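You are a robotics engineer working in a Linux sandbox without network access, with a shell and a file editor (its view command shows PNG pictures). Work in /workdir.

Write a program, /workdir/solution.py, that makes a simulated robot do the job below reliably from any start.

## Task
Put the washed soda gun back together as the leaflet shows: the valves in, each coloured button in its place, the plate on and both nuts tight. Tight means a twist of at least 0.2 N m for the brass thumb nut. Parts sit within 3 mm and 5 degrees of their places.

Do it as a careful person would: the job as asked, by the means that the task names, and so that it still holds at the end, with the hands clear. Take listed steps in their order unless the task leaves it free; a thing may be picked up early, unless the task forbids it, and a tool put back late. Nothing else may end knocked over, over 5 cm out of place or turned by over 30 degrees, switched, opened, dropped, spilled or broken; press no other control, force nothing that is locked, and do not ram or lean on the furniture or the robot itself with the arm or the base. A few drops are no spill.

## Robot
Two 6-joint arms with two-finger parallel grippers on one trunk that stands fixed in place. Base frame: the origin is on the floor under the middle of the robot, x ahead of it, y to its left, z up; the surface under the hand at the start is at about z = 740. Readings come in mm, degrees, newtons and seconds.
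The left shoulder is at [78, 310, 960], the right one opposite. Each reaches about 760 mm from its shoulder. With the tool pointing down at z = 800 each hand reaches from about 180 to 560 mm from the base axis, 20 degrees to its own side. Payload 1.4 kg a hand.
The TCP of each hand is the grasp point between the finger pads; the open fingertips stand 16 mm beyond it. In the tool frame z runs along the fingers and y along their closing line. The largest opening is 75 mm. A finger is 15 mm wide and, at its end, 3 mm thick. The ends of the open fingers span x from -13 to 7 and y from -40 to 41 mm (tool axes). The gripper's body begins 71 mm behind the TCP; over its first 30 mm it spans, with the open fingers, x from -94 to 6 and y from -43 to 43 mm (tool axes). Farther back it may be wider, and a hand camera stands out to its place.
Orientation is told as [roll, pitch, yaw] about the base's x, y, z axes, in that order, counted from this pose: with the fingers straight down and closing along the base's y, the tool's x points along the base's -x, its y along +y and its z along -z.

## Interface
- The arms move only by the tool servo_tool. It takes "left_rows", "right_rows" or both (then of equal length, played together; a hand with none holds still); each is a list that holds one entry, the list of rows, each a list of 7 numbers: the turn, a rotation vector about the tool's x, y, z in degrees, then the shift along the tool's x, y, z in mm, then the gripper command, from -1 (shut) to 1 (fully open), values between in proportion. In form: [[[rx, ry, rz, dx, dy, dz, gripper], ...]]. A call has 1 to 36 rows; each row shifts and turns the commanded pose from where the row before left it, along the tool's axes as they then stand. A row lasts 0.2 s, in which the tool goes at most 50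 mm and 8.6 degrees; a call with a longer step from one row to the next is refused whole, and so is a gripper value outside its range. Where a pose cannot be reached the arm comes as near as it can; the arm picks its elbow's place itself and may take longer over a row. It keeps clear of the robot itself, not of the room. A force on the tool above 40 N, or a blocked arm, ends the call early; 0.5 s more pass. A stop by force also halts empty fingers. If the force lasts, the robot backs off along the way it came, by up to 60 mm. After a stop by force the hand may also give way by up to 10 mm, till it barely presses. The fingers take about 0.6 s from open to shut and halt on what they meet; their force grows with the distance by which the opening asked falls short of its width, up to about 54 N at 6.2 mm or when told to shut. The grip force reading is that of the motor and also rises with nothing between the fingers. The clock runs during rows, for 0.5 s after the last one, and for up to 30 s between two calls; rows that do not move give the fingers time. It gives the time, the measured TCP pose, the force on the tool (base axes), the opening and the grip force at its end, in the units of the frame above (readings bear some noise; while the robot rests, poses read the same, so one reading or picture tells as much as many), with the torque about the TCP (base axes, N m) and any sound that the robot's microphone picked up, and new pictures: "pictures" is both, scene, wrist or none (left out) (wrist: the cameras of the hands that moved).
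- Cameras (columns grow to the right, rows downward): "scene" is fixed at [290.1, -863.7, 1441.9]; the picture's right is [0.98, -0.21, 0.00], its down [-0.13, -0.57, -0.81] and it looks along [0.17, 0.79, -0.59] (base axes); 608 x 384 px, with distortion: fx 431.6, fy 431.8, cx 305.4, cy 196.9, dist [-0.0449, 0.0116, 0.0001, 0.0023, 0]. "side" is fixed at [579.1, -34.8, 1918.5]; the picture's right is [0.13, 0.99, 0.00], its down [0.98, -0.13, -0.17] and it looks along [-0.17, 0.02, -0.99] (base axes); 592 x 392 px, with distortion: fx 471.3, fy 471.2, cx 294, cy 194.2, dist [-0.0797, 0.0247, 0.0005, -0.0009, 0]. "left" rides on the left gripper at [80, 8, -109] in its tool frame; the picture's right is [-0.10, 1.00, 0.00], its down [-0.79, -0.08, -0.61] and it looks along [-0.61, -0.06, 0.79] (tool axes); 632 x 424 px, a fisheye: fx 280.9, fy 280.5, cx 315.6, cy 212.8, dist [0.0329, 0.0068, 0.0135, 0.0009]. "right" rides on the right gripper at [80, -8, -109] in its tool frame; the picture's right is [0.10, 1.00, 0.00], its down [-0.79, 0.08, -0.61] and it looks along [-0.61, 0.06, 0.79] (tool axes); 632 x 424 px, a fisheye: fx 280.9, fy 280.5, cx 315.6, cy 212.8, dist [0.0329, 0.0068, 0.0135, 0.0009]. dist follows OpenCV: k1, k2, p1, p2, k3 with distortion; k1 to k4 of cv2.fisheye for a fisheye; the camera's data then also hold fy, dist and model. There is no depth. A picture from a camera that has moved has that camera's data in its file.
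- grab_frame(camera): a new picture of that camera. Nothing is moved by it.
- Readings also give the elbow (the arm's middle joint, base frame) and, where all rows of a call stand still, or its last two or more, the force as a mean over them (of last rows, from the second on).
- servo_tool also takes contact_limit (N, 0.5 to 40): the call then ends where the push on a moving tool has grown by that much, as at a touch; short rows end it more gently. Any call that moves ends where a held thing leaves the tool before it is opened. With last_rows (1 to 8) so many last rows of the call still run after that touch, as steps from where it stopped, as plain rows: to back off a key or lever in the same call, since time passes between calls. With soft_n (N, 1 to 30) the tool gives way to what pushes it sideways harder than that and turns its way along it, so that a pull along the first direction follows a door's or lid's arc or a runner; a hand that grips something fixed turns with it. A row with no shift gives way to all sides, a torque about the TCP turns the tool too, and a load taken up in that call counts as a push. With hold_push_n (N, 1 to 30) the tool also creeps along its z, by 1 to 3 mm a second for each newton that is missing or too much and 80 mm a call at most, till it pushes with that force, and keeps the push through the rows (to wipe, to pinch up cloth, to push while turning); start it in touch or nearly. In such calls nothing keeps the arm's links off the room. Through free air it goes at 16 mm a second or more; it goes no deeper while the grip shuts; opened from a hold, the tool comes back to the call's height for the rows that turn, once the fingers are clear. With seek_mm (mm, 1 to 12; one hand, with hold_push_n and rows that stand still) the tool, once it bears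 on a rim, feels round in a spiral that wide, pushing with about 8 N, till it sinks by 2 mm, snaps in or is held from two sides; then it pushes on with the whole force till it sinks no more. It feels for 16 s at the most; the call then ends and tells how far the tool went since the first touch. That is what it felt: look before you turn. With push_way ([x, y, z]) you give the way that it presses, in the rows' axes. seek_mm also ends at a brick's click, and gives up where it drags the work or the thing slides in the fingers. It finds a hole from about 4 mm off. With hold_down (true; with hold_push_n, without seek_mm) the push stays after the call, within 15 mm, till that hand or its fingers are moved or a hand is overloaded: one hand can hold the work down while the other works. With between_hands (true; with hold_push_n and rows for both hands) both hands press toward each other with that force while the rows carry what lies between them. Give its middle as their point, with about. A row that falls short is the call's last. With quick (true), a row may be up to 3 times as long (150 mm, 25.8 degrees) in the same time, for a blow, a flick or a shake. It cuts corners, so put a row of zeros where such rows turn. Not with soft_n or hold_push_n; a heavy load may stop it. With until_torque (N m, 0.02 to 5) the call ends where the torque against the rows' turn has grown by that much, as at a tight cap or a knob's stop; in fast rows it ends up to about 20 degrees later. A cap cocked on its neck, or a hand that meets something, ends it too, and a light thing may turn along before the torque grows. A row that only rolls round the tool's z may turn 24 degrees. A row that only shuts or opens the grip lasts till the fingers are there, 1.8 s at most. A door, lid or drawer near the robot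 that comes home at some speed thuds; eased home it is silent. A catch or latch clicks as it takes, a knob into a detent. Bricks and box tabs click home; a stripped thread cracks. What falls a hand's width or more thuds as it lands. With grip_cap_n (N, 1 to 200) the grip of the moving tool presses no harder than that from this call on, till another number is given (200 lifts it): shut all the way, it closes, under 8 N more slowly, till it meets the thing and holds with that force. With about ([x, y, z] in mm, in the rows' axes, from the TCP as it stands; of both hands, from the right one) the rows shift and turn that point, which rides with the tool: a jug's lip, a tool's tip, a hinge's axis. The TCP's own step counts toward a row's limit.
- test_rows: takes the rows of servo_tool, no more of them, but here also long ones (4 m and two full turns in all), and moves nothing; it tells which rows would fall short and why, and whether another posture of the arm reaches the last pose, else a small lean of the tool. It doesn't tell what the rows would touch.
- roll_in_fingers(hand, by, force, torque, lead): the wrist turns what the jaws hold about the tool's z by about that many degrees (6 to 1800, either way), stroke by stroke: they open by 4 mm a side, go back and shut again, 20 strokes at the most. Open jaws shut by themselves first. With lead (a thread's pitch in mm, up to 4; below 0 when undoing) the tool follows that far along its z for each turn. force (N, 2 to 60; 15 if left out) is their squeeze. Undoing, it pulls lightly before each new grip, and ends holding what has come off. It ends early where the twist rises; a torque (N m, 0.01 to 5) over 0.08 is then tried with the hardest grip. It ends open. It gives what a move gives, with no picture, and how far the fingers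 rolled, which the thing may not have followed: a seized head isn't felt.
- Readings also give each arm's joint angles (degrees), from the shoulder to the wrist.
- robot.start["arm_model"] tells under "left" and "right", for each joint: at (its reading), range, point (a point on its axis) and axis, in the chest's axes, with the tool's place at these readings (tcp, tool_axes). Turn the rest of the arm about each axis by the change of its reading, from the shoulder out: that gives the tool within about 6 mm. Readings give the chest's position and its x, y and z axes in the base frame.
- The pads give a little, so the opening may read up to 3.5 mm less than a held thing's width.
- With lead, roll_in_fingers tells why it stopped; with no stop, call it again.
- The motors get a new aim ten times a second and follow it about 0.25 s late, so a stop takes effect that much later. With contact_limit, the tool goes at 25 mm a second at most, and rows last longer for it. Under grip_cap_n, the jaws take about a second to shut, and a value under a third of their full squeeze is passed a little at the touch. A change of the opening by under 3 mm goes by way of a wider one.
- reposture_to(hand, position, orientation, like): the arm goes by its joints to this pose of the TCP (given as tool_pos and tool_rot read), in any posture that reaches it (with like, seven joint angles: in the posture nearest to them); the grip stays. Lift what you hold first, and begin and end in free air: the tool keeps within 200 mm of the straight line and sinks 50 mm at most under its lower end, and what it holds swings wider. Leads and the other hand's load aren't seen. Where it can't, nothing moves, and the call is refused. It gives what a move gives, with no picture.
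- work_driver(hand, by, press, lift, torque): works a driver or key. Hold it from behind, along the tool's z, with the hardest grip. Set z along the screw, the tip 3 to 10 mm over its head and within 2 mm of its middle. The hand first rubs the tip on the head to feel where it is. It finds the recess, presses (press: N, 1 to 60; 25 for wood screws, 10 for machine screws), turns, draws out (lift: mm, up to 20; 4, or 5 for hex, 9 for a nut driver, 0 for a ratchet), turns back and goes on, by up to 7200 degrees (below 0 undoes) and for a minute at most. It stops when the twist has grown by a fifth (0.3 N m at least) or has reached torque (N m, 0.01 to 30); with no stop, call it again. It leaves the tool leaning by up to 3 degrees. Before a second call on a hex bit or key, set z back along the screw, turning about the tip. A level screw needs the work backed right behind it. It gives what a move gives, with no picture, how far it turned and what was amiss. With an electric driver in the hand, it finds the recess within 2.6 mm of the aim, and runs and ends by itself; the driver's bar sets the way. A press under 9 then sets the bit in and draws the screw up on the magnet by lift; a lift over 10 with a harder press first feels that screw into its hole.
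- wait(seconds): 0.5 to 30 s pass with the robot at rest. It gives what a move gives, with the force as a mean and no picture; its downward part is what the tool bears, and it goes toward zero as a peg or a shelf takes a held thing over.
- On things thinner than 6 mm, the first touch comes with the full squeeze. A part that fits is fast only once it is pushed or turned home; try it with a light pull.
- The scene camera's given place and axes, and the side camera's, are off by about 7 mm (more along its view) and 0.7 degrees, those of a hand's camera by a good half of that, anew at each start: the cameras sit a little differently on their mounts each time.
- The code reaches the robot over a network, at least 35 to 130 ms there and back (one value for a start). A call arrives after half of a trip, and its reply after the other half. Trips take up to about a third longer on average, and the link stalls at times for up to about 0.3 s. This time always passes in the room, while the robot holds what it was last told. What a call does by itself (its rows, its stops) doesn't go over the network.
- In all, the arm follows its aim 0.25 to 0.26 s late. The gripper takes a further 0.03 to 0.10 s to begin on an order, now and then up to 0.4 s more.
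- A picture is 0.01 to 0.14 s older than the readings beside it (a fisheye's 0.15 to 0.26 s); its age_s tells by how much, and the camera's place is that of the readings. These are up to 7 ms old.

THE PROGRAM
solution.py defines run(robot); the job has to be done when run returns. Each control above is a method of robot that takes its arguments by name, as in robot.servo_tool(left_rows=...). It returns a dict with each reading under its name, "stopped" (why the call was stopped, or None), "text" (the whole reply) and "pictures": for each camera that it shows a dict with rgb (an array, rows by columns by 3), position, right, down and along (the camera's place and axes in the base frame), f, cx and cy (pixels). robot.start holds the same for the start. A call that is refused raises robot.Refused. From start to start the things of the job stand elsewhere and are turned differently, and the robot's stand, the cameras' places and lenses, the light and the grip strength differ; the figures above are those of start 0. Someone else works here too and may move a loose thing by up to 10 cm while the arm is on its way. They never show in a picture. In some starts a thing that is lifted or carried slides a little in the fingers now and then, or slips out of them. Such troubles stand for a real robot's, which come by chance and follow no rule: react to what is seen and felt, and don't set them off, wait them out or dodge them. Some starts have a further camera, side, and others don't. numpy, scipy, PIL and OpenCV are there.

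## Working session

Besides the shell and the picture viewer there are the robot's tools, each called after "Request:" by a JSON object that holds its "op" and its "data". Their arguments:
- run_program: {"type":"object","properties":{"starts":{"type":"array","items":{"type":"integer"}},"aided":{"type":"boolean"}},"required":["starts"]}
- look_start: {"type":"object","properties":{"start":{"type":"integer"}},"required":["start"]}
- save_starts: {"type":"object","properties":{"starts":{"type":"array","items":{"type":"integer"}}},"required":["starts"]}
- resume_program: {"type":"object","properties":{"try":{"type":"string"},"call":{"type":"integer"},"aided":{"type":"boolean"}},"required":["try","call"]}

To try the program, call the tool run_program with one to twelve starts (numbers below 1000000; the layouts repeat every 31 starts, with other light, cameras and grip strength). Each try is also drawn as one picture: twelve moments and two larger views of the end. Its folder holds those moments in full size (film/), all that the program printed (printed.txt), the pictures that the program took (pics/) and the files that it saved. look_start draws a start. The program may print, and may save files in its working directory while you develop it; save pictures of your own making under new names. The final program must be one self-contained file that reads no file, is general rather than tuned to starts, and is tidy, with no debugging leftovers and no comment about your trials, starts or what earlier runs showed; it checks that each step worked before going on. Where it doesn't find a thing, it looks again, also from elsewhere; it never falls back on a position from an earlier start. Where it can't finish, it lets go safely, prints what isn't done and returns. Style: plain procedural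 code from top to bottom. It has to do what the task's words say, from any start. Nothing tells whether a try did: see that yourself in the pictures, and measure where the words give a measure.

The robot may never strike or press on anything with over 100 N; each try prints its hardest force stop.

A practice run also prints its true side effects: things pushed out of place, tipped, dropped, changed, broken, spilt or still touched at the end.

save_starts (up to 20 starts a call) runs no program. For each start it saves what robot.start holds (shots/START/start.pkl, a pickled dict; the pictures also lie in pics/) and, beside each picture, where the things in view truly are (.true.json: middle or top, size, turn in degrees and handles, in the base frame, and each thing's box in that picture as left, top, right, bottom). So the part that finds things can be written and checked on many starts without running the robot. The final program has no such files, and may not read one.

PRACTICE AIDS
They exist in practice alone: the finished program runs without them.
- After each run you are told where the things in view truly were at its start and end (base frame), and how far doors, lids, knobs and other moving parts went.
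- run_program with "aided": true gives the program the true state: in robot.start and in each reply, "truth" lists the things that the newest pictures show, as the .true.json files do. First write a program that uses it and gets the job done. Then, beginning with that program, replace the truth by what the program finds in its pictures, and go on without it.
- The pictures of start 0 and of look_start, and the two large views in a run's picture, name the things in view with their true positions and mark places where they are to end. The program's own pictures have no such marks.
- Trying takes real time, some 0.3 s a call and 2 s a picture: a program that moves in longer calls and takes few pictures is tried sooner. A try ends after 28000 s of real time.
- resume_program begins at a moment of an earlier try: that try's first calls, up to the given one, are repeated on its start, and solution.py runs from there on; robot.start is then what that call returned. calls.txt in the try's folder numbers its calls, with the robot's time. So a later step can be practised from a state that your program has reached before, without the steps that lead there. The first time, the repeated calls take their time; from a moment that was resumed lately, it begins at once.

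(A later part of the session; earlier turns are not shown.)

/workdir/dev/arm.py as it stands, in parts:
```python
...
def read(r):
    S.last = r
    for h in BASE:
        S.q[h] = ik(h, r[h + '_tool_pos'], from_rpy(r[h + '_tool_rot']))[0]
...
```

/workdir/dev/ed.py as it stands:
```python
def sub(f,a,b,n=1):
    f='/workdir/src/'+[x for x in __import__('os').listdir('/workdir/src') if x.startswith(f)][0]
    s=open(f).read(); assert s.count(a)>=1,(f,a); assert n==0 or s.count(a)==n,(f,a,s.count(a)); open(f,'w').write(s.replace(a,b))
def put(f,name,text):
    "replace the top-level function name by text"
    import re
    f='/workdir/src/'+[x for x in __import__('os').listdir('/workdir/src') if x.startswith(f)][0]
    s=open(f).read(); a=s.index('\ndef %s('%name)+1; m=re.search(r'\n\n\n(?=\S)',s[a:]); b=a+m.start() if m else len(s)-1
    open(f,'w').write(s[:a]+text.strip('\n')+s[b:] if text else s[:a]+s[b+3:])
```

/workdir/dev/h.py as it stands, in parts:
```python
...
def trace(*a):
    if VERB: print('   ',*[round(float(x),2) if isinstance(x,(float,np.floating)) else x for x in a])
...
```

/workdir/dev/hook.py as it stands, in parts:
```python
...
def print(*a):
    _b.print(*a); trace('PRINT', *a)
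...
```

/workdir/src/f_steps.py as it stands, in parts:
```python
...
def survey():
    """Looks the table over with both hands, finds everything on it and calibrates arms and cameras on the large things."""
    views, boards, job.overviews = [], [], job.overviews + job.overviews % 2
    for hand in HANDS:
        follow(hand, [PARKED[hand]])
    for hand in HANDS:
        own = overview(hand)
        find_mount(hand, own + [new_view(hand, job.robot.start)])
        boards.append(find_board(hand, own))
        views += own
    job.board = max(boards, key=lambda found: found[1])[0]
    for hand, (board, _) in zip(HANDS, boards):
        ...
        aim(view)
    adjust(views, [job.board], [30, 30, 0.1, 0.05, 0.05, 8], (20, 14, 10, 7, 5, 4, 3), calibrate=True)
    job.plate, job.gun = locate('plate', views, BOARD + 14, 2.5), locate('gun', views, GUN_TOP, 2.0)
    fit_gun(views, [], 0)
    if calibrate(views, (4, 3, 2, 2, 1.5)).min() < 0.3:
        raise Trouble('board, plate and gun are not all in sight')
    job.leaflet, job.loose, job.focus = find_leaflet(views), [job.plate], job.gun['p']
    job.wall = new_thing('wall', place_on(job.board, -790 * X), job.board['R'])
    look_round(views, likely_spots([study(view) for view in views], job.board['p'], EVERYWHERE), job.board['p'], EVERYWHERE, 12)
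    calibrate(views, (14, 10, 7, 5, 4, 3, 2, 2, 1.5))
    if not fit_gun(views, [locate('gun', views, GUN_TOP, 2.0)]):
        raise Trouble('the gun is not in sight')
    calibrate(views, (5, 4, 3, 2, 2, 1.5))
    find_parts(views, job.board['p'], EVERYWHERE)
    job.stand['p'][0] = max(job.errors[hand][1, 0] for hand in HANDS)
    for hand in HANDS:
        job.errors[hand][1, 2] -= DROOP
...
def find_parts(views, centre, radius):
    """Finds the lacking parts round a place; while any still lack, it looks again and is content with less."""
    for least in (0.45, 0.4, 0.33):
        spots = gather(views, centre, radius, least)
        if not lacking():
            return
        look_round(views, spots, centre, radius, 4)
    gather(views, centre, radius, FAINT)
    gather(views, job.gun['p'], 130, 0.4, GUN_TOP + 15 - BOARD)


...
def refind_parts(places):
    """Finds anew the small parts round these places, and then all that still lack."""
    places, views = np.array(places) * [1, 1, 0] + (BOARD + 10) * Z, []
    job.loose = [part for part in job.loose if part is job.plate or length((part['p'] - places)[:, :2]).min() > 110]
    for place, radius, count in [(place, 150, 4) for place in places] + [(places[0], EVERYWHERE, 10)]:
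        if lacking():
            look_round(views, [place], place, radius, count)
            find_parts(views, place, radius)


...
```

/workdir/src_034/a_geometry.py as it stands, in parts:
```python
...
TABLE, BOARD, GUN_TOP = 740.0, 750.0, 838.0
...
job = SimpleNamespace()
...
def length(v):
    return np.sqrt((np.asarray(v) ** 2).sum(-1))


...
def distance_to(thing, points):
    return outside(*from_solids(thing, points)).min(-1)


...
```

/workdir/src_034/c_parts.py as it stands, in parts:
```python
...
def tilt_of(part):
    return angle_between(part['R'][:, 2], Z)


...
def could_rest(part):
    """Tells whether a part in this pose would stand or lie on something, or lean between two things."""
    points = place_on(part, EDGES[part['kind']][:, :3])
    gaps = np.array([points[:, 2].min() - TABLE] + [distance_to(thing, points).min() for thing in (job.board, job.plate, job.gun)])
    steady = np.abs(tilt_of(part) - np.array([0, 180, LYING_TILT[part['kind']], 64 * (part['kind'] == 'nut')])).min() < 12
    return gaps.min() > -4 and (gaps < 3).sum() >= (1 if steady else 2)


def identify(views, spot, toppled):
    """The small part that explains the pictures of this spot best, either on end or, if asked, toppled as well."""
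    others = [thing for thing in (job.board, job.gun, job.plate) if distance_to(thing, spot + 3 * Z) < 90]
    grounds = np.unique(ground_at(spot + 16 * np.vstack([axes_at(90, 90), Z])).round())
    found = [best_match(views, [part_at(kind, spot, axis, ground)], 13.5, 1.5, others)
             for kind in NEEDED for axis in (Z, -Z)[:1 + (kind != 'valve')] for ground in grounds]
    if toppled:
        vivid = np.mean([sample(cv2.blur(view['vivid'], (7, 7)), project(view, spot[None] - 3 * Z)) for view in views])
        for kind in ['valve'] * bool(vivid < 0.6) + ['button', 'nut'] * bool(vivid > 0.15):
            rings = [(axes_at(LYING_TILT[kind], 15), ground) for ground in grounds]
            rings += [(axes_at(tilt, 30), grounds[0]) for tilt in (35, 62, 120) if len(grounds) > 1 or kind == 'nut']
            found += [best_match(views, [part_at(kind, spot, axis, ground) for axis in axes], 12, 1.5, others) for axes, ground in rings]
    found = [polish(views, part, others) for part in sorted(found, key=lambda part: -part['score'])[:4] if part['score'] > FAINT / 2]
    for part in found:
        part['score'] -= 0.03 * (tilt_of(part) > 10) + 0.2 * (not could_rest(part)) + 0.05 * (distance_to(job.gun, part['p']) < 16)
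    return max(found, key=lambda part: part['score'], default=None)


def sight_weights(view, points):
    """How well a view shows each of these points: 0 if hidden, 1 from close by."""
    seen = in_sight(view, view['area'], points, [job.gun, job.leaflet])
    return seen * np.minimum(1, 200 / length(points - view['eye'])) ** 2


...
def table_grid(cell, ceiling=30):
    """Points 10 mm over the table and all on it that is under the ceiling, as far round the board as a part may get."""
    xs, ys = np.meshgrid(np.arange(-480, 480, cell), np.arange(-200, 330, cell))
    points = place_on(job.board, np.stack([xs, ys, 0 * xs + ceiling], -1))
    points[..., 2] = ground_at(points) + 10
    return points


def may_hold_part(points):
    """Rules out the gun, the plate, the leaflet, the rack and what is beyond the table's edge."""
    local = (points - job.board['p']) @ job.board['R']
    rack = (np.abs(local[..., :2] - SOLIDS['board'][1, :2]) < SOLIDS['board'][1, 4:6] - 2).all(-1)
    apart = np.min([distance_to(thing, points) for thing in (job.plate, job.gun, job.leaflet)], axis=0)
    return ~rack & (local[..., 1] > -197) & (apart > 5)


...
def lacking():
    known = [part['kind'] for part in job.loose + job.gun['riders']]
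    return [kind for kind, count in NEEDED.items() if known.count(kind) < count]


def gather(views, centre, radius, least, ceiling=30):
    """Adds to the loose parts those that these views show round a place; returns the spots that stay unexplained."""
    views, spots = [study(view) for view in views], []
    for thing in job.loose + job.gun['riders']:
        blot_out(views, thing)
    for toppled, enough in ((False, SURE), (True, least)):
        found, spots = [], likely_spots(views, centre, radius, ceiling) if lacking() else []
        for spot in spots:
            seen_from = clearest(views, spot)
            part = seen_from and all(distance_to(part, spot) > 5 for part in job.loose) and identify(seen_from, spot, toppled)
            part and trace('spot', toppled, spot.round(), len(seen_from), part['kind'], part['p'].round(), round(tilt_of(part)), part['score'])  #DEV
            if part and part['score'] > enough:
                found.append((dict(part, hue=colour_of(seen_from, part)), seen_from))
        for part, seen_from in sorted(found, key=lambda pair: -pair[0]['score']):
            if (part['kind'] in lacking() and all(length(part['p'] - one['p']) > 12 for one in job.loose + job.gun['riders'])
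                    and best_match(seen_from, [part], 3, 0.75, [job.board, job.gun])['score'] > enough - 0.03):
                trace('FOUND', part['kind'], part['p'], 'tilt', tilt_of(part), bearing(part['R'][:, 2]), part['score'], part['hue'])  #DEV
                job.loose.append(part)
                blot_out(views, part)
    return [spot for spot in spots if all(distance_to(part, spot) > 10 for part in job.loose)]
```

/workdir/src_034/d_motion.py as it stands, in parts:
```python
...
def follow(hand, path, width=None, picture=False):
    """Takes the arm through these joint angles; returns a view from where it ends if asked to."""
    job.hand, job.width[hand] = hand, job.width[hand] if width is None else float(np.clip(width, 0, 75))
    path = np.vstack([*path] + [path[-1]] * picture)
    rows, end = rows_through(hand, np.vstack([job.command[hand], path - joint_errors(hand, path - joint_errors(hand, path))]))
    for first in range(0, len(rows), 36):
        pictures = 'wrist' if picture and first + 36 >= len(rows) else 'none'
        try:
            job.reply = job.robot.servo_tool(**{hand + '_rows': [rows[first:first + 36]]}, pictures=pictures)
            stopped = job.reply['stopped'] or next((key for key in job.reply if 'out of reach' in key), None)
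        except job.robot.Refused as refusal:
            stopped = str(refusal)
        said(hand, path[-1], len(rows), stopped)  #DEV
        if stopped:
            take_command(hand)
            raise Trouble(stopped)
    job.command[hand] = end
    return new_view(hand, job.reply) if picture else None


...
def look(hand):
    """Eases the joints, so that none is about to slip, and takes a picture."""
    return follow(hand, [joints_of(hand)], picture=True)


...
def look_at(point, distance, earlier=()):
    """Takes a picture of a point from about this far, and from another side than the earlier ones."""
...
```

```bash
cd /workdir; sed -n 120,251p src/a_geometry.py; cat src/b_vision.py
```

```text
def angle_between(a, b):
    return np.degrees(np.arccos(np.clip((unit(a) * unit(b)).sum(-1), -1, 1)))


def attitude(heading, lean, bank=0.0):
    """Tool axes with the fingers leaning from straight down toward the heading, and banked about the heading."""
    return about(Z, heading) @ about(X, bank) @ about(Y, -np.asarray(lean)) @ FINGERS_DOWN


def arm_pose(joints):
    """The tool's place and axes as seen from the shoulder."""
    base, shoulder, elbow, flex, side, roll = np.moveaxis(joints, -1, 0)
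    R = about(Z, base) @ about(Y, shoulder + elbow + flex - 180) @ about(X, side) @ FINGERS_DOWN @ about(Z, roll)
    slopes = np.radians(np.stack([shoulder, shoulder + elbow - FOREARM_BEND, shoulder + elbow + flex], -1))
    out, up = 20 + np.sin(slopes) @ [UPPER_ARM, FOREARM, WRIST], np.cos(slopes) @ [UPPER_ARM, FOREARM, WRIST]
    wrist = np.stack([out * np.cos(np.radians(base)), out * np.sin(np.radians(base)), up], -1)
    return wrist + R @ WRIST_TO_TCP, R


def arm_joints(p, R):
    """Joint angles for tool poses seen from the shoulder, and how far (mm or degrees) they are from the arm's limits."""
    wrist = p - R @ WRIST_TO_TCP
    base = bearing(wrist)
    local = about(Z, -base) @ R
    side = np.degrees(np.arcsin(np.clip(local[..., 1, 2], -1, 1)))
    pitch = np.arctan2(local[..., 0, 2], -local[..., 2, 2])
    roll = np.degrees(np.arctan2(local[..., 1, 0], local[..., 1, 1]))
    out = length(wrist[..., :2]) - 20 - WRIST * np.sin(pitch)
    up = wrist[..., 2] + WRIST * np.cos(pitch)
    span = np.hypot(out, up)
    bend = np.arccos(np.clip((span ** 2 - UPPER_ARM ** 2 - FOREARM ** 2) / (2 * UPPER_ARM * FOREARM), -1, 1))
    shoulder = np.degrees(np.arctan2(out, up) - np.arctan2(FOREARM * np.sin(bend), UPPER_ARM + FOREARM * np.cos(bend)))
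    elbow = np.degrees(bend) + FOREARM_BEND
    flex = 180 - np.degrees(pitch) - shoulder - elbow
    room = np.min([UPPER_ARM + FOREARM - span, 118 - shoulder, shoulder + 88, 175 - elbow,
                   88 - abs(flex), 88 - abs(side), 118 - abs(roll)], axis=0)
    return np.stack([base, shoulder, elbow, flex, side, roll], -1), room


def shoulder_of(hand):
    stance = STANCE + job.errors[hand][1]
    return SHOULDER[hand] + stance[:3], turn(stance[3:])


def tool_pose(hand, joints):
    (place, axes), (p, R) = shoulder_of(hand), arm_pose(joints)
    return place + p @ axes.T, axes @ R


def joints_at(hand, p, R):
    place, axes = shoulder_of(hand)
    return arm_joints((p - place) @ axes, axes.T @ R)


def read_joints(reply, hand):
    roll, pitch, yaw = reply[hand + '_tool_rot']
    R = about(Z, yaw) @ about(Y, pitch) @ about(X, roll) @ FINGERS_DOWN
    return arm_joints(reply[hand + '_tool_pos'] - SHOULDER[hand], R)[0]


def joint_errors(hand, joints):
    """By how much the joints truly stand beyond what the motors read."""
    slopes = np.concatenate([np.cumsum(joints[..., 1:4], -1) - [0, FOREARM_BEND, 0], joints[..., 4:5]], -1)
    return job.errors[hand][0] + np.sin(np.radians(slopes)) @ SAG


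def new_thing(kind, p, R):
    return dict(kind=kind, p=np.array(p, float), R=R, riders=[])


def place_on(thing, local):
    return thing['p'] + np.asarray(local) @ thing['R'].T


def shift_thing(thing, shift, rotation):
    """Moves a thing, and all that is seated on it, and turns it about its own place."""
    centre = thing['p']
    for one in [thing] + thing['riders']:
        one['p'], one['R'] = centre + shift + rotation @ (one['p'] - centre), rotation @ one['R']


def outside(solids, local):
    """Signed distances of points, given from the middle of each prism, to these prisms."""
    flat = np.abs(local[..., :2]) - solids[:, 4:6] + solids[:, 6:]
    across = length(np.maximum(flat, 0)) + np.minimum(flat.max(-1), 0) - solids[:, 6]
    along = np.abs(local[..., 2]) - (solids[:, 3] - solids[:, 2]) / 2
    return np.hypot(np.maximum(across, 0), np.maximum(along, 0)) + np.minimum(np.maximum(across, along), 0)


def from_solids(thing, points):
    solids = SOLIDS[thing['kind']]
    middles = np.c_[solids[:, :2], solids[:, 2:4].mean(1)]
    return solids, ((points - thing['p']) @ thing['R'])[..., None, :] - middles


def distance_to(thing, points):
    return outside(*from_solids(thing, points)).min(-1)


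def hidden_by(thing, points, eye):
    """Tells for each point whether the thing stands between it and the eye."""
    solids, start = from_solids(thing, points)
    way = ((eye - points) @ thing['R'])[:, None] + 1e-9
    half = np.c_[solids[:, 4:6], (solids[:, 3] - solids[:, 2]) / 2] - 0.3
    middle, span = -start / way, half / np.abs(way)
    enter, leave = np.maximum((middle - span).max(-1), 0), np.minimum((middle + span).min(-1), 1)
    point, solid = crossed = np.nonzero(enter < leave)
    within = enter[crossed] + (leave - enter)[crossed] * np.array([[0.1], [0.5], [0.9]])
    hidden = np.zeros(len(points), bool)
    hidden[point[outside(solids[solid], start[crossed] + within[..., None] * way[point, 0]).min(0) < -0.3]] = True
    if thing['kind'] == 'plate':
        faces = start + (middle[..., 2:] + np.multiply.outer([-1, 1], span[..., 2:])) * way
        hidden &= length((faces - PORTS)[..., :2]).max(0).min(1) > 8
    return hidden


def ground_at(points):
    """Height of the table, or of the highest known face, under these points."""
    ground = np.full(points.shape[:-1], TABLE)
    for thing in (job.board, job.plate, job.gun):
        solids, local = from_solids(thing, points)
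        top = points[..., 2:] - local[..., 2] + (solids[:, 3] - solids[:, 2]) / 2
        under = (outside(solids, local * [1, 1, 0]) < 0) & (top < points[..., 2:])
        ground = np.maximum(ground, (top * under).max(-1))
    return ground


def resting_height(kind, axis):
    """How high the middle of a small part with this axis is over its lowest point."""
    solids = SOLIDS[kind]
    return (solids[:, 4:5] * length(axis[:2]) - solids[:, 2:4] * axis[2]).max()


# ---------------------------------------------------------------- pictures

def new_view(hand, reply):
    picture = reply['pictures'][hand]
    view = dict(hand=hand, joints=read_joints(reply, hand), play=np.zeros(6), width=reply[hand + '_width'],
                rgb=picture['rgb'], focal=np.array([picture['f'], picture['fy']]),
                centre=np.array([picture['cx'], picture['cy']]), lens=np.array(picture['dist']))
    usual = np.median(picture['rgb'][:300:4, 80:-80:4], axis=(0, 1)) + 10
    view['level'], view['balance'] = usual.mean(), (usual.mean() / usual).astype(np.float32)
    aim(view)
    view['area'] = open_area(view, 7)
    return view


def aim(view):
    """Sets a view's hand and camera by the calibration as it stands."""
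    hand = view['hand']
    view['p'], view['R'] = tool_pose(hand, view['joints'] + joint_errors(hand, view['joints']) + view['play'])
    view['eye'], view['axes'] = place_on(view, job.mount[hand]['p']), view['R'] @ job.mount[hand]['R']


def lens_bend(view, angle):
    k, square = view['lens'], angle * angle
    return 1 + square * (k[0] + square * (k[1] + square * (k[2] + square * k[3])))


def project(view, points):
    local = (points - view['eye']) @ view['axes']
    off = np.hypot(local[..., 0], local[..., 1]) + 1e-9
    angle = np.arctan2(off, local[..., 2])
    return local[..., :2] * (angle * lens_bend(view, angle) / off)[..., None] * view['focal'] + view['centre']


def sample(image, pixels):
    flat = np.zeros((-(-pixels[..., 0].size // 1000) * 1000 + 1000, 2), np.float32)
    flat[:pixels[..., 0].size] = pixels.reshape(-1, 2)
    found = cv2.remap(image, flat.reshape(-1, 1000, 2), None, cv2.INTER_LINEAR)
    return found.reshape(len(flat), -1)[:pixels[..., 0].size].reshape(pixels.shape[:-1] + image.shape[2:])


def smoothed(view, blur=0.6):
    return cv2.GaussianBlur(view['rgb'] * view['balance'], (0, 0), blur)


def finger_corners(width, side):
    z, back, inner, outer = FINGER.T
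    return np.vstack([np.c_[x, side * (width / 2 + y), z] for x in (FINGER_FRONT + 0 * z, back) for y in (inner, outer)])


def open_area(view, margin=3):
    """Mask of the pixels that show neither the hand nor the rim of the lens."""
    mask = np.zeros(view['rgb'].shape[:2], np.uint8)
    cv2.circle(mask, tuple(int(c) for c in view['centre']), int(1.1 * view['focal'][0]), 1, -1)
    palm = np.array([(x, y, z) for x in (-94, 8) for y in (-40, 0, 40) for z in (-66, -95)], float)
    for corners in (palm, finger_corners(view['width'], 1), finger_corners(view['width'], -1)):
        for part in (corners[corners[:, 2] >= -20], corners[corners[:, 2] <= -20]):
            if len(part):
                cv2.fillConvexPoly(mask, cv2.convexHull(project(view, place_on(view, part)).round().astype(np.int32)), 0)
    return cv2.erode(mask, np.ones((2 * margin + 1,) * 2, np.uint8), borderValue=0)


def in_sight(view, area, points, things):
    seen = np.ones(len(points), bool) if area is None else sample(area, project(view, points)) > 0
    sight = unit(points - view['eye'])
    for thing in things:
        middle = thing['p'] - view['eye']
        near = seen & (middle @ middle - np.maximum(sight @ middle, 0) ** 2 < RADIUS[thing['kind']] ** 2)
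        if near.any():
            seen[near] = ~hidden_by(thing, points[near], view['eye'])
    return seen


# ---------------------------------------------------------------- the edges that things show
# An edge point is a row: place, direction, weight, shade. Seen from outside, the picture is
# brighter to the left of the direction for shade 1 and darker for -1; 0 leaves it open.

def polyline(corners, step, weight=1.0, shade=0):
    rows = []
    for a, b in zip(corners, corners[1:]):
        a, b = np.array(a, float), np.array(b, float)
        count = max(1, round(length(b - a) / step))
        rows += [np.r_[a + (b - a) * (k + 0.5) / count, unit(b - a), weight, shade] for k in range(count)]
    return np.array(rows)


def rim(middle, radius, step, weight=1.0, shade=0):
    count = max(8, int(2 * np.pi * radius / step))
    angle, zero = np.arange(count) * 2 * np.pi / count, np.zeros(count)
    cos, sin = np.cos(angle), np.sin(angle)
    return np.c_[middle + radius * np.c_[cos, sin, zero], -sin, cos, zero, zero + weight, zero + shade]


def top_outline(solid, step, weight=1.0, shade=0):
    x, y, _, z, half_x, half_y, radius = solid
    corners = [(x + sx * (half_x - radius) + radius * np.cos(a), y + sy * (half_y - radius) + radius * np.sin(a), z)
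               for k, (sx, sy) in enumerate([(1, 1), (-1, 1), (-1, -1), (1, -1)]) for a in (k + np.arange(3) / 2) * np.pi / 2]
    return polyline(corners + corners[:1], step, weight, shade)


def flanks(solid, eye, step, weight):
    """The two sides of a round prism as they are seen from the eye."""
    x, y, bottom, top, radius = solid[:5]
    side = unit(np.array([y - eye[1], eye[0] - x, 0])) * radius
    steep = max(0.2, length(unit(eye - [x, y, top])[:2]))
    heights = np.arange(bottom + 0.7, top - 0.5, step / steep)
    return np.vstack([np.c_[[x, y, 0] + s * side + np.outer(heights, Z), np.tile(np.r_[Z, weight, 0], (len(heights), 1))]
                      for s in (-1, 1)])


def fixed_edges():
    side = [(x, -y, 0) for x, y in GUN_SIDE] + [(x, y, 0) for x, y in GUN_SIDE[::-1]]
    edges = {kind: [rim(z * Z, r, 1.3, weight) for r, z, weight in rims] for kind, rims in RIMS.items()}
    edges['plate'] = ([rim(p + 2.5 * Z, 9.15, 3) for p in PORTS] + [rim(p + 2.5 * Z, 3.5, 2) for p in STUDS]
                      + [top_outline(SOLIDS['plate'][0], 4, 0.5)])
    edges['board'] = ([top_outline(SOLIDS['board'][0], 8, 0.7, 1), top_outline(SOLIDS['board'][1], 8, 0.3, 1)]
                      + [rim(p, 4.5, 3, 1, -1) for p in RACK_HOLES])
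    edges['port'] = [rim(0 * Z, 4.3, 2, 1, -1), rim(0 * Z, 6.25, 2.5, 1, 1)]
    edges['gun'] = [rows + np.r_[p, [0] * 5] for p in PORTS for rows in edges['port']] + [polyline(side + side[:1], 5, 0.3, -1)]
    ends = np.vstack([polyline(side + side[:1], 2, 1, -1), top_outline(SOLIDS['gun'][2], 3)])
    edges['gun ends'] = [ends[np.abs(ends[:, 0]) > 90]]
    edges['leaflet'] = [top_outline(SOLIDS['leaflet'][0], 10)]
    return {kind: np.vstack(rows) for kind, rows in edges.items()}


EDGES = fixed_edges()


def edges_of(thing, view):
    """Edge points of a thing and of what is seated on it, in the base frame."""
    kind, eye = thing['kind'], (view['eye'] - thing['p']) @ thing['R']
    if kind == 'fingers':
        rows = []
        for side in (1, -1):
            front, outer, back, _ = finger_corners(view['width'], side).reshape(4, -1, 3)
            rows.append(polyline([*outer[3:], front[-1]], 1.5, 1, -side))
            if view['width'] > 30:
                rows.append(polyline([front[-1], *back[:2:-1]], 1.5, 0.5, -side))
        rows = np.vstack(rows)
        rows[:, :3] -= job.mount[view['hand']]['p']
    else:
        round_ones = SOLIDS[kind] if kind in RIMS else SOLIDS[kind][6:8] if kind == 'gun' else []
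        rows = np.vstack([EDGES[kind]] + [flanks(solid, eye, 1.3, 1.3) for solid in round_ones if solid[3] - solid[2] > 3])
    rows = np.c_[place_on(thing, rows[:, :3]), rows[:, 3:6] @ thing['R'].T, rows[:, 6:]]
    return np.vstack([rows] + [edges_of(rider, view) for rider in thing['riders']])


def in_picture(view, rows):
    """Pixels of edge points, and their normals, which point to the left of the edge."""
    pixels = project(view, rows[..., :3])
    along = unit(project(view, rows[..., :3] + 0.05 * rows[..., 3:6]) - pixels)
    return pixels, np.stack([along[..., 1], -along[..., 0]], -1)


def tint_of(kind, coarse):
    """The mix of colours in which a thing's shaded edges stand out; from afar the board is told by its blue alone."""
    return np.array([0.58] * 3 if kind != 'board' else [-1, 0, 1] if coarse else [-0.6, 0.2, 0.8], np.float32)


def nearest_edges(image, pixels, normals, shade, tint, reach):
    """How far along its normal each point is from an edge of the picture, and how clear that edge is."""
    steps = np.arange(-np.ceil(reach) - 2, np.ceil(reach) + 3)
    along = normals[:, ::-1] * [1, -1]
    strip = sample(image, pixels[:, None] + steps[:, None] * normals[:, None] + np.multiply.outer([-1, 0, 1], along)[:, :, None])
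    slope = (strip[:, :, 2:] - strip[:, :, :-2]).mean(0) / 2
    askew = length(strip[2, :, 1:-1] - strip[0, :, 1:-1]) / 2
    strength = np.where(shade[:, None] == 0, length(slope), np.maximum(shade[:, None] * (slope @ tint), 0))
    clear = (strength ** 2 / (strength ** 2 + 2 * askew ** 2 + 20))[:, 1:-1]
    before, here, after = strength[:, :-2], strength[:, 1:-1], strength[:, 2:]
    offset = steps[2:-2] + np.clip(0.5 * (before - after) / np.minimum(before - 2 * here + after, -1e-6), -0.5, 0.5)
    merit = (here >= before) * (here >= after) * clear * here ** 0.3 * np.exp(-0.7 * (offset / reach) ** 2)
    best = np.arange(len(pixels)), merit.argmax(1)
    return offset[best], clear[best] * (merit[best] > 0)


def camera_motion(view):
    """How the camera shifts and turns for one degree of each joint."""
    columns = []
    for step in np.eye(6) * 0.01:
        moved = dict(view, play=view['play'] + step)
        aim(moved)
        columns.append(np.r_[moved['eye'] - view['eye'], turn_of(moved['axes'] @ view['axes'].T)] / 0.01)
    return np.array(columns).T


def adjust(views, things, doubts, reaches, others=(), calibrate=False, axes=np.eye(3)):
    """Moves things till their edges lie on those of the pictures; returns for each the share that does.

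    doubts tells how far each thing may be off, as three shifts along and three turns about the axes.
    With calibrate, the arms' errors and each view's joint play are found along with them.
    """
    doubt, moved = list(np.broadcast_to(doubts, (len(things), 6))), [np.zeros(6)] * len(things)
    hands = sorted({view['hand'] for view in views})
    if calibrate:
        doubt += ARM_DOUBT * len(hands) + [[0.1, 0.1, 0.1, 0.15, 0.15, 0.15]] * len(views)
        moved += [row for hand in hands for row in job.errors[hand]] + [view['play'] for view in views]
    stiff, moved = np.ravel(doubt) ** -2.0, np.ravel(moved)
    blockers = [one for thing in [*things, *others] for one in [thing] + thing['riders'] if one['kind'] in SOLIDS]
    sights = []
    for i, view in enumerate(views):
        area = open_area(view, 2) if blockers else np.ones(view['rgb'].shape[:2], np.uint8)
        for k, thing in enumerate(things):
            rows = edges_of(thing, view)
            rows = rows[in_sight(view, area, rows[:, :3], blockers)]
            rows[:, 6] *= np.minimum(1, 170 / length(rows[:, :3] - view['eye']))
            if len(rows):
                sights.append((i, k, (rows[:, :3] - thing['p']) @ thing['R'], rows[:, 3:6] @ thing['R'], rows[:, 6:]))
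    motions = [camera_motion(view) for view in views] if calibrate else None
    for reach in reaches:
        normal_matrix, pull = np.diag(stiff), -stiff * moved
        matched, offered, shown = np.zeros(len(things)), np.zeros(len(things)), None
        for i, k, local, way, rest in sights:
            view, thing = views[i], things[k]
            if shown != i:
                shown, image = i, smoothed(view, max(0.6, reach / 10))
            points = place_on(thing, local)
            pixels, normals = in_picture(view, np.c_[points, way @ thing['R'].T])
            miss, clear = nearest_edges(image, pixels, normals, rest[:, 1], tint_of(thing['kind'], reach > 8), reach)
            slope = ((project(view, points + 0.01 * np.eye(3)[:, None]) - pixels) * normals).sum(-1).T / 0.01
            jacobian, blocks = np.c_[slope @ axes, np.radians(np.cross(points - thing['p'], slope)) @ axes], [k]
            if calibrate:
                by_joint = -np.c_[slope, np.radians(np.cross(points - view['eye'], slope))] @ motions[i]
                by_stance = -np.c_[slope, np.radians(np.cross(points - SHOULDER[view['hand']], slope))]
                jacobian, arm = np.c_[jacobian, by_joint, by_stance, by_joint], len(things) + 2 * hands.index(view['hand'])
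                blocks += [arm, arm + 1, len(things) + 2 * len(hands) + i]
            weight = rest[:, 0] * clear / (1 + (miss / (0.4 * reach)) ** 2) / max(1.2, 0.8 * reach) ** 2
            index = np.ravel(6 * np.array(blocks)[:, None] + np.arange(6))
            normal_matrix[np.ix_(index, index)] += jacobian.T @ (jacobian * weight[:, None])
            pull[index] += jacobian.T @ (weight * miss)
            matched[k] += rest[:, 0] @ (clear * np.exp(-0.5 * miss ** 2))
            offered[k] += rest[:, 0].sum()
        step = np.linalg.solve(normal_matrix, pull)
        moved = moved + step
        for thing, change in zip(things, step.reshape(-1, 6)):
            shift_thing(thing, axes @ change[:3], turn(axes @ change[3:]))
        if calibrate:
            found = moved.reshape(-1, 6)[len(things):]
            job.errors.update(zip(hands, found[:2 * len(hands)].reshape(-1, 2, 6)))
            for view, play in zip(views, found[2 * len(hands):]):
                view['play'] = play
                aim(view)
    return matched / (offered + 3)


def find_mount(hand, views):
    """Corrects the camera's place on the hand by where its pictures show the fingers."""
    mount = job.mount[hand]
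    fingers = new_thing('fingers', mount['p'], np.eye(3))
    adjust([dict(view, eye=mount['p'], axes=mount['R']) for view in views], [fingers],
           [4, 4, 4, 0.3, 0.3, 0.3], (20, 14, 9, 6, 4, 3, 2, 1.5, 1.5))
    job.mount[hand] = dict(p=mount['p'] + (mount['p'] - fingers['p']) @ fingers['R'], R=fingers['R'].T @ mount['R'])
    for view in views:
        aim(view)


def locate(kind, views, height, cell):
    """Searches the whole table for a flat thing whose top is at this height; it may come out end for end."""
    xs, ys = [start + cell * np.arange(cv2.getOptimalDFTSize(int(span / cell))) for start, span in ((80, 760), (-560, 1120))]
    grid = np.stack([*np.meshgrid(xs, ys), np.full((len(ys), len(xs)), height)], -1)
    rows = EDGES[kind]
    power = 1 if rows[:, 7].any() else 2
    field, count = 0, 0.3
    for view in views:
        pixels = project(view, grid)
        weight = cv2.erode(sample(open_area(view), pixels), np.ones((5, 5), np.uint8))
        weight = weight * np.minimum(1, 300 / length(grid - view['eye'])) ** 2
        plan = cv2.GaussianBlur(sample(smoothed(view, cell / 3) @ tint_of(kind, True), pixels), (0, 0), 0.8)
        slope = cv2.Sobel(plan, -1, 1, 0) + 1j * cv2.Sobel(plan, -1, 0, 1)
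        field, count = field + weight * (slope / np.sqrt(np.abs(slope) ** 2 + 40 ** 2)) ** power, count + weight
    spectrum = fft2((field / count).astype(np.complex64))
    best = -np.inf, None
    for yaw in np.arange(-180, 0, 1.2 * cell if kind != 'board' else 2):
        R = about(Z, yaw)
        column, row = np.rint(rows[:, :3] @ R.T / cell)[:, :2].astype(int).T
        left = 1j * (rows[:, 3:6] @ R.T @ [1, 1j, 0])
        pattern = np.zeros(spectrum.shape, np.complex64)
        np.add.at(pattern, (row, column), (left * rows[:, 7] if power == 1 else left ** 2) * rows[:, 6])
        scores = ifft2(spectrum * fft2(pattern).conj()).real
        if scores.max() > best[0]:
            best = scores.max(), new_thing(kind, grid.reshape(-1, 3)[scores.argmax()] - SOLIDS[kind][0, 3] * Z, R)
    return best[1]


def find_board(hand, views):
    """Finds the board together with the arm's errors, trying several guesses of the wrist's."""
    best = 0, None
    for flex, side in ((0, 0), (4, 0), (-4, 0), (0, 4), (0, -4), (7, 0), (-7, 0)):
        job.errors[hand] = np.array([[0, 0, 0, flex, side, 0], np.zeros(6)])
        for view in views:
            view['play'] = np.zeros(6)
            aim(view)
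        board = locate('board', views, BOARD, 8)
        adjust(views, [board], [30, 30, 0.1, 0.05, 0.05, 8], (30, 25, 20, 14, 10), calibrate=True)
        share = adjust(views, [board], [30, 30, 0.1, 0.05, 0.05, 8], (7, 5, 4, 3, 2), calibrate=True)[0]
        if share > best[0]:
            best = share, board, job.errors[hand], [view['play'] for view in views]
        if share > 0.55:
            break
    share, board, job.errors[hand], plays = best
    for view, play in zip(views, plays):
        view['play'] = play
        aim(view)
    return board, share
```

```bash
cd /workdir; grep -v ' spot ' runs/034_start52/log.txt | grep -n -A14 -B1 "173/105 RELAY" | cut -c1-260; grep -c "is not where it was" runs/03[1-4]_start*/printed.txt | grep -v ":0"; grep -h -B3 "PRINT.*is not where it was" runs/03[1-4]_start*/log.txt | grep -E "  \. |sight " | cut -c1-220 | head -50
```

```text
116-173/104 drag 18.57 1 [-121.24  -70.      0.  ] to [ 500.32 -122.35  838.  ] -126.83 blockers 4
117:173/105 RELAY valve [500.41 -37.6  763.44] 0.0 right 380.56 25.0 0 0.08
118-205/105   . 42 r 8 [493.4 -39.5 828.9] off [-3.9 -0.7  1.7] F [-2.1, -1.1, -0.1] Mz 0.03 w 24.5 
119-205/105   view 32
120-205/105 sight valve [509.06 -31.42 763.43] moved [ 8.66  6.19 -0.01] tilt 0.0 0.22 reverse 0.61 ('gun va', [492.0, -41.0, 763.0], 'tilt', 0, 'yaw', 126.0)
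121-205/105 PRINT looking the table over: a valve is not where it was
122-207/105   . 43 r 5 [493.8 -39.3 864.9] off [-1.8 -1.1 -9.8] F [1.2, -0.1, -1.0] Mz -0.01 w 24.5 
123-209/105   . 44 r 7 [565.5 -34.3 987.2] off [ -2.4   2.  -12.4] F [0.2, 0.2, -0.6] Mz 0.0 w 8.5 
124-209/105   view 33
125-213/105   . 45 r 17 [ 290.6 -409.6 1018.7] off [ 4.1  0.6 -4.1] F [1.1, -0.1, -0.3] Mz -0.03 w 8.5 
126-218/105   . 46 l 19 [562.3 -33.  992.9] off [-4.1  4.7  0.5] F [-2.8, 2.0, -1.8] Mz 0.02 w 8.5 
127-218/105   view 34
128-218/107 fit gun [0.83 0.4  0.4  0.7  0.46 0.44 0.84 0.41 0.4  0.7  0.45 0.43 0.84 0.41 0.4  0.7  0.45 0.43 0.37 0.84 0.17 0.42 0.7  0.19] [586.93 -42.33 837.5 ] -89.14 ('soda g', [578.0, -72.0, 805.0], 'tilt', 0, 'yaw', -89.0)
129-222/108   . 47 l 9 [533.6 154.4 860.8] off [-0.8  0.3 -8.2] F [3.9, -0.9, -0.7] Mz 0.01 w 8.5 
130-222/108   view 35
131-222/108 board moved [ 0.71  1.22 -0.01] [-0.01  0.   -0.03] 0.5 3
runs/031_start2/printed.txt:1
runs/031_start24/printed.txt:1
runs/031_start26/printed.txt:1
runs/031_start3/printed.txt:1
runs/032_start12/printed.txt:1
runs/032_start25/printed.txt:2
runs/034_start19/printed.txt:1
runs/034_start30/printed.txt:1
runs/034_start4/printed.txt:1
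runs/034_start52/printed.txt:2
157/44   . 48 r 11 [459.1  80.1 818.4] off [ 1.8 -1.5  4.3] F [-2.6, -3.1, 0.4] Mz 0.0 w 28.8 
157/44 sight button [455.96  73.59 758.52] moved [ -4.88 -10.55  -0.01] tilt 0.0 -0.27 reverse -0.26 ('orange', [383.0, 151.0, 758.0], 'tilt', 0, 'yaw', 96.0)
1158/103   . 547 r 13 [ 476.4 -199.7  824.9] off [2.  0.7 7.1] F [-0.7, 0.1, 1.2] Mz -0.02 w 37.0 
1158/103 sight nut [ 492.48 -208.45  761.04] moved [14.93 -8.96 -0.01] tilt 0.01 -0.27 reverse -0.27 ('brass ', [552.0, -245.0, 762.0], 'tilt', 57, 'yaw', -149.0)
171/55   . 41 l 20 [348.5 -80.9 816.7] off [-2.3  1.1  2.6] F [-1.3, 0.8, 0.2] Mz 0.02 w 29.1 
171/55 sight button [366.09 -90.18 758.44] moved [14.35 -7.08  0.02] tilt 0.01 -0.27 reverse -0.25 ('yellow', [386.0, -146.0, 759.0], 'tilt', 0, 'yaw', -19.0)
1143/149   . 488 r 18 [ 613.6 -304.1  805.9] off [-0.4 -1.8  4.2] F [-0.8, 0.0, -0.7] Mz 0.01 w 31.0 
1143/149 sight button [ 618.49 -301.68  749.29] moved [-1.83 -0.27 -0.54] tilt 94.78 0.4 reverse 0.52 ('orange', [619.0, -302.0, 749.0], 'tilt', 95, 'yaw', -4.0)
786/97   . 357 r 12 [ 278.8 -242.1  815.8] off [ 1.3  0.3 -1.5] F [1.3, 1.1, 0.9] Mz -0.06 w 36.7 
786/97 sight nut [ 270.12 -255.75  760.84] moved [ -7.61 -13.62  -0.  ] tilt 0.01 -0.23 reverse -0.22 ('brass ', [347.0, -268.0, 761.0], 'tilt', 0, 'yaw', -43.0)
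896/356   . 251 l 16 [411.5 117.2 823.5] off [ 1.1 -1.1  0.3] F [1.1, -0.4, 0.5] Mz 0.0 w 29.3 
896/357 sight valve [416.76 133.73 763.35] moved [-2.71  5.09  0.01] tilt 35.98 0.1 reverse 0.02 ('gun va', [412.0, -10.0, 833.0], 'tilt', 1, 'yaw', 2.0)
1347/122   . 610 r 16 [ 571.1 -336.4  811.5] off [ 0.3 -1.8  3.9] F [-1.0, 0.3, 0.3] Mz 0.0 w 36.9  ('stops so far', '2, the hardest at 40 N')
1347/122 sight nut [ 561.71 -337.3   750.88] moved [-10.26   0.38   0.01] tilt 0.02 -0.18 reverse -0.2 ('brass ', [528.0, -377.0, 751.0], 'tilt', 0, 'yaw', 171.0)
1078/79   . 546 r 11 [ 381.  -258.1  822. ] off [ 1.  -1.7  4.5] F [-0.1, 0.4, 1.1] Mz -0.01 w 37.6 
1078/79 sight nut [ 392.59 -252.53  760.87] moved [11.21  3.73 -0.  ] tilt 0.02 -0.25 reverse -0.26 ('brass ', [427.0, -289.0, 762.0], 'tilt', 51, 'yaw', -133.0)
591/63   . 266 r 15 [ 584.7 -342.3  808.3] off [-0.1  0.5  4.1] F [-1.4, 0.4, 0.1] Mz -0.02 w 29.2 
591/63 sight button [ 583.32 -331.77  748.45] moved [-3.78 11.04  0.02] tilt 0.0 -0.2 reverse -0.25 ('green ', [544.0, -403.0, 748.0], 'tilt', 0, 'yaw', 17.0)
205/105   . 42 r 8 [493.4 -39.5 828.9] off [-3.9 -0.7  1.7] F [-2.1, -1.1, -0.1] Mz 0.03 w 24.5 
205/105 sight valve [509.06 -31.42 763.43] moved [ 8.66  6.19 -0.01] tilt 0.0 0.22 reverse 0.61 ('gun va', [492.0, -41.0, 763.0], 'tilt', 0, 'yaw', 126.0)
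730/176   . 247 r 22 [403.1  78.4 826.6] off [-1.2 -0.3  2.5] F [-0.5, 0.0, 1.5] Mz 0.03 w 23.5 
730/176 sight valve [411.78  78.77 763.59] moved [-4.14 -5.58  0.07] tilt 34.66 0.18 reverse 0.08 ('gun va', [423.0, -39.0, 834.0], 'tilt', 1, 'yaw', 67.0)
```

```bash
cd /workdir/dev; python - <<'EOF'
from ed import *
sub('d',"path = np.vstack([*path] + [path[-1]] * picture)","path = np.vstack([*path] + [path[-1]] * 2 * picture)")
put('f','look_round','''
def look_round(views, spots, centre, radius, count, puzzling=False):
    """Adds close views of what has been seen least round a place, above all of these spots; puzzling ones need a near look."""
    grid = table_grid(30.0).reshape(-1, 3)
    grid = grid[(length((grid - centre)[:, :2]) < radius) & may_hold_part(grid)]
    points = np.vstack([grid, *spots])
    worth = np.r_[0.15 * np.exp(-distance_to(job.board, grid) / 50), 8 / (8 + np.arange(len(spots)))]
    power, apart = np.r_[[2] * len(grid), [6 if puzzling else 2] * len(spots)], length(points[:, None] - points)
    for _ in range(count if len(points) else 0):
        seen = sum(sight_weights(view, points) ** power for view in views)
        seen += sum(0.5 * np.exp(-(length(points - point) / 40) ** 2) for point in job.aimed_at)
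        need = worth * np.exp(-2 * seen)
        k = (need * (np.exp(-(apart / 90) ** 2) @ need)).argmax()
        view = look_at(points[k], 185, [view for view in views if sight_weights(view, points[k:k + 1])[0] > 0.5])
        trace('look round', points[k], need[k], view and (view['hand'], length(view['eye'] - points[k])))  #DEV
        job.aimed_at.append(points[k])
        views += [view] if view else []
''')
sub('f',"        look_round(views, spots, centre, radius, 4)\n","        look_round(views, spots, centre, radius, 4, True)\n")
sub('f',"    views, boards, job.overviews = [], [], job.overviews + job.overviews % 2\n","    views, boards, job.aimed_at, job.overviews = [], [], [], job.overviews + job.overviews % 2\n")
sub('f',"    places, views = np.array(places) * [1, 1, 0] + (BOARD + 10) * Z, []\n","    places, views, job.aimed_at = np.array(places) * [1, 1, 0] + (BOARD + 10) * Z, [], []\n")
sub('c',"""        part['score'] -= 0.03 * (tilt_of(part) > 10) + 0.2 * (not could_rest(part)) + 0.05 * (distance_to(job.gun, part['p']) < 16)
""","""        part['score'] -= (0.03 if len(views) > 1 else 0.18) * (tilt_of(part) > 10)
        part['score'] -= 0.2 * (not could_rest(part)) + 0.05 * (distance_to(job.gun, part['p']) < 16)
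""")
sub('c',"""            if (part['kind'] in lacking() and all(length(part['p'] - one['p']) > 12 for one in job.loose + job.gun['riders'])
""","""            apart = min(length(part['p'] - one['p']) for one in job.loose + job.gun['riders'])
            if (part['kind'] in lacking() and apart > (12 if part['score'] > 0.33 else 22)
""")
EOF
cd ..; python - <<'EOF'
import re,glob
# how many toppled finds were seen from one view only, and were they right?
n=0
for f in sorted(glob.glob('runs/03[1-4]_start*/log.txt')):
    L=open(f).read().split('\n')
    for i,l in enumerate(L):
        if ' FOUND ' in l:
            m=re.search(r'FOUND (\w+) \[(.*?)\] tilt ([\d.]+) (\S+) (\S+)',l)
            if float(m[3])>10 or float(m[5])<0.36:
                p=[round(float(x)) for x in m[2].split()]
                for j in range(i-1,max(0,i-100),-1):
                    s=re.search(r'spot (\w+) \[.*?\] (\d) (\w+) \[(.*?)\] (\d+) (\S+)',L[j])
                    if s and s[3]==m[1] and abs(float(s[6])-float(m[5]))<0.011 and abs(float(s[4].split()[0])-p[0])<1.1:
                        if s[2]=='1' or float(m[5])<0.36: print(f[5:16],m[1],p,m[3],m[5],'views',s[2])
                        n+=1
                        break
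print(n)
EOF
```

```text
031_start13 nut [312, -168, 753] 88.1 0.35 views 3
031_start13 valve [647, 166, 746] 82.63 0.28 views 3
032_start25 valve [419, 129, 763] 35.37 0.34 views 1
032_start25 valve [544, 416, 745] 83.5 0.53 views 1
033_start21 button [661, -218, 759] 0.0 0.33 views 3
033_start21 valve [784, 112, 746] 83.45 0.35 views 3
034_start23 button [194, 140, 748] 0.0 0.31 views 3
034_start23 button [187, 138, 749] 0.01 0.35 views 3
034_start25 valve [608, 347, 753] 34.91 0.35 views 3
034_start27 button [595, -318, 758] 0.01 0.33 views 3
034_start52 valve [416, 84, 764] 35.38 0.52 views 1
034_start52 valve [632, 155, 763] 0.0 0.29 views 1
034_start52 valve [477, 4, 755] 84.2 0.54 views 1
51
```

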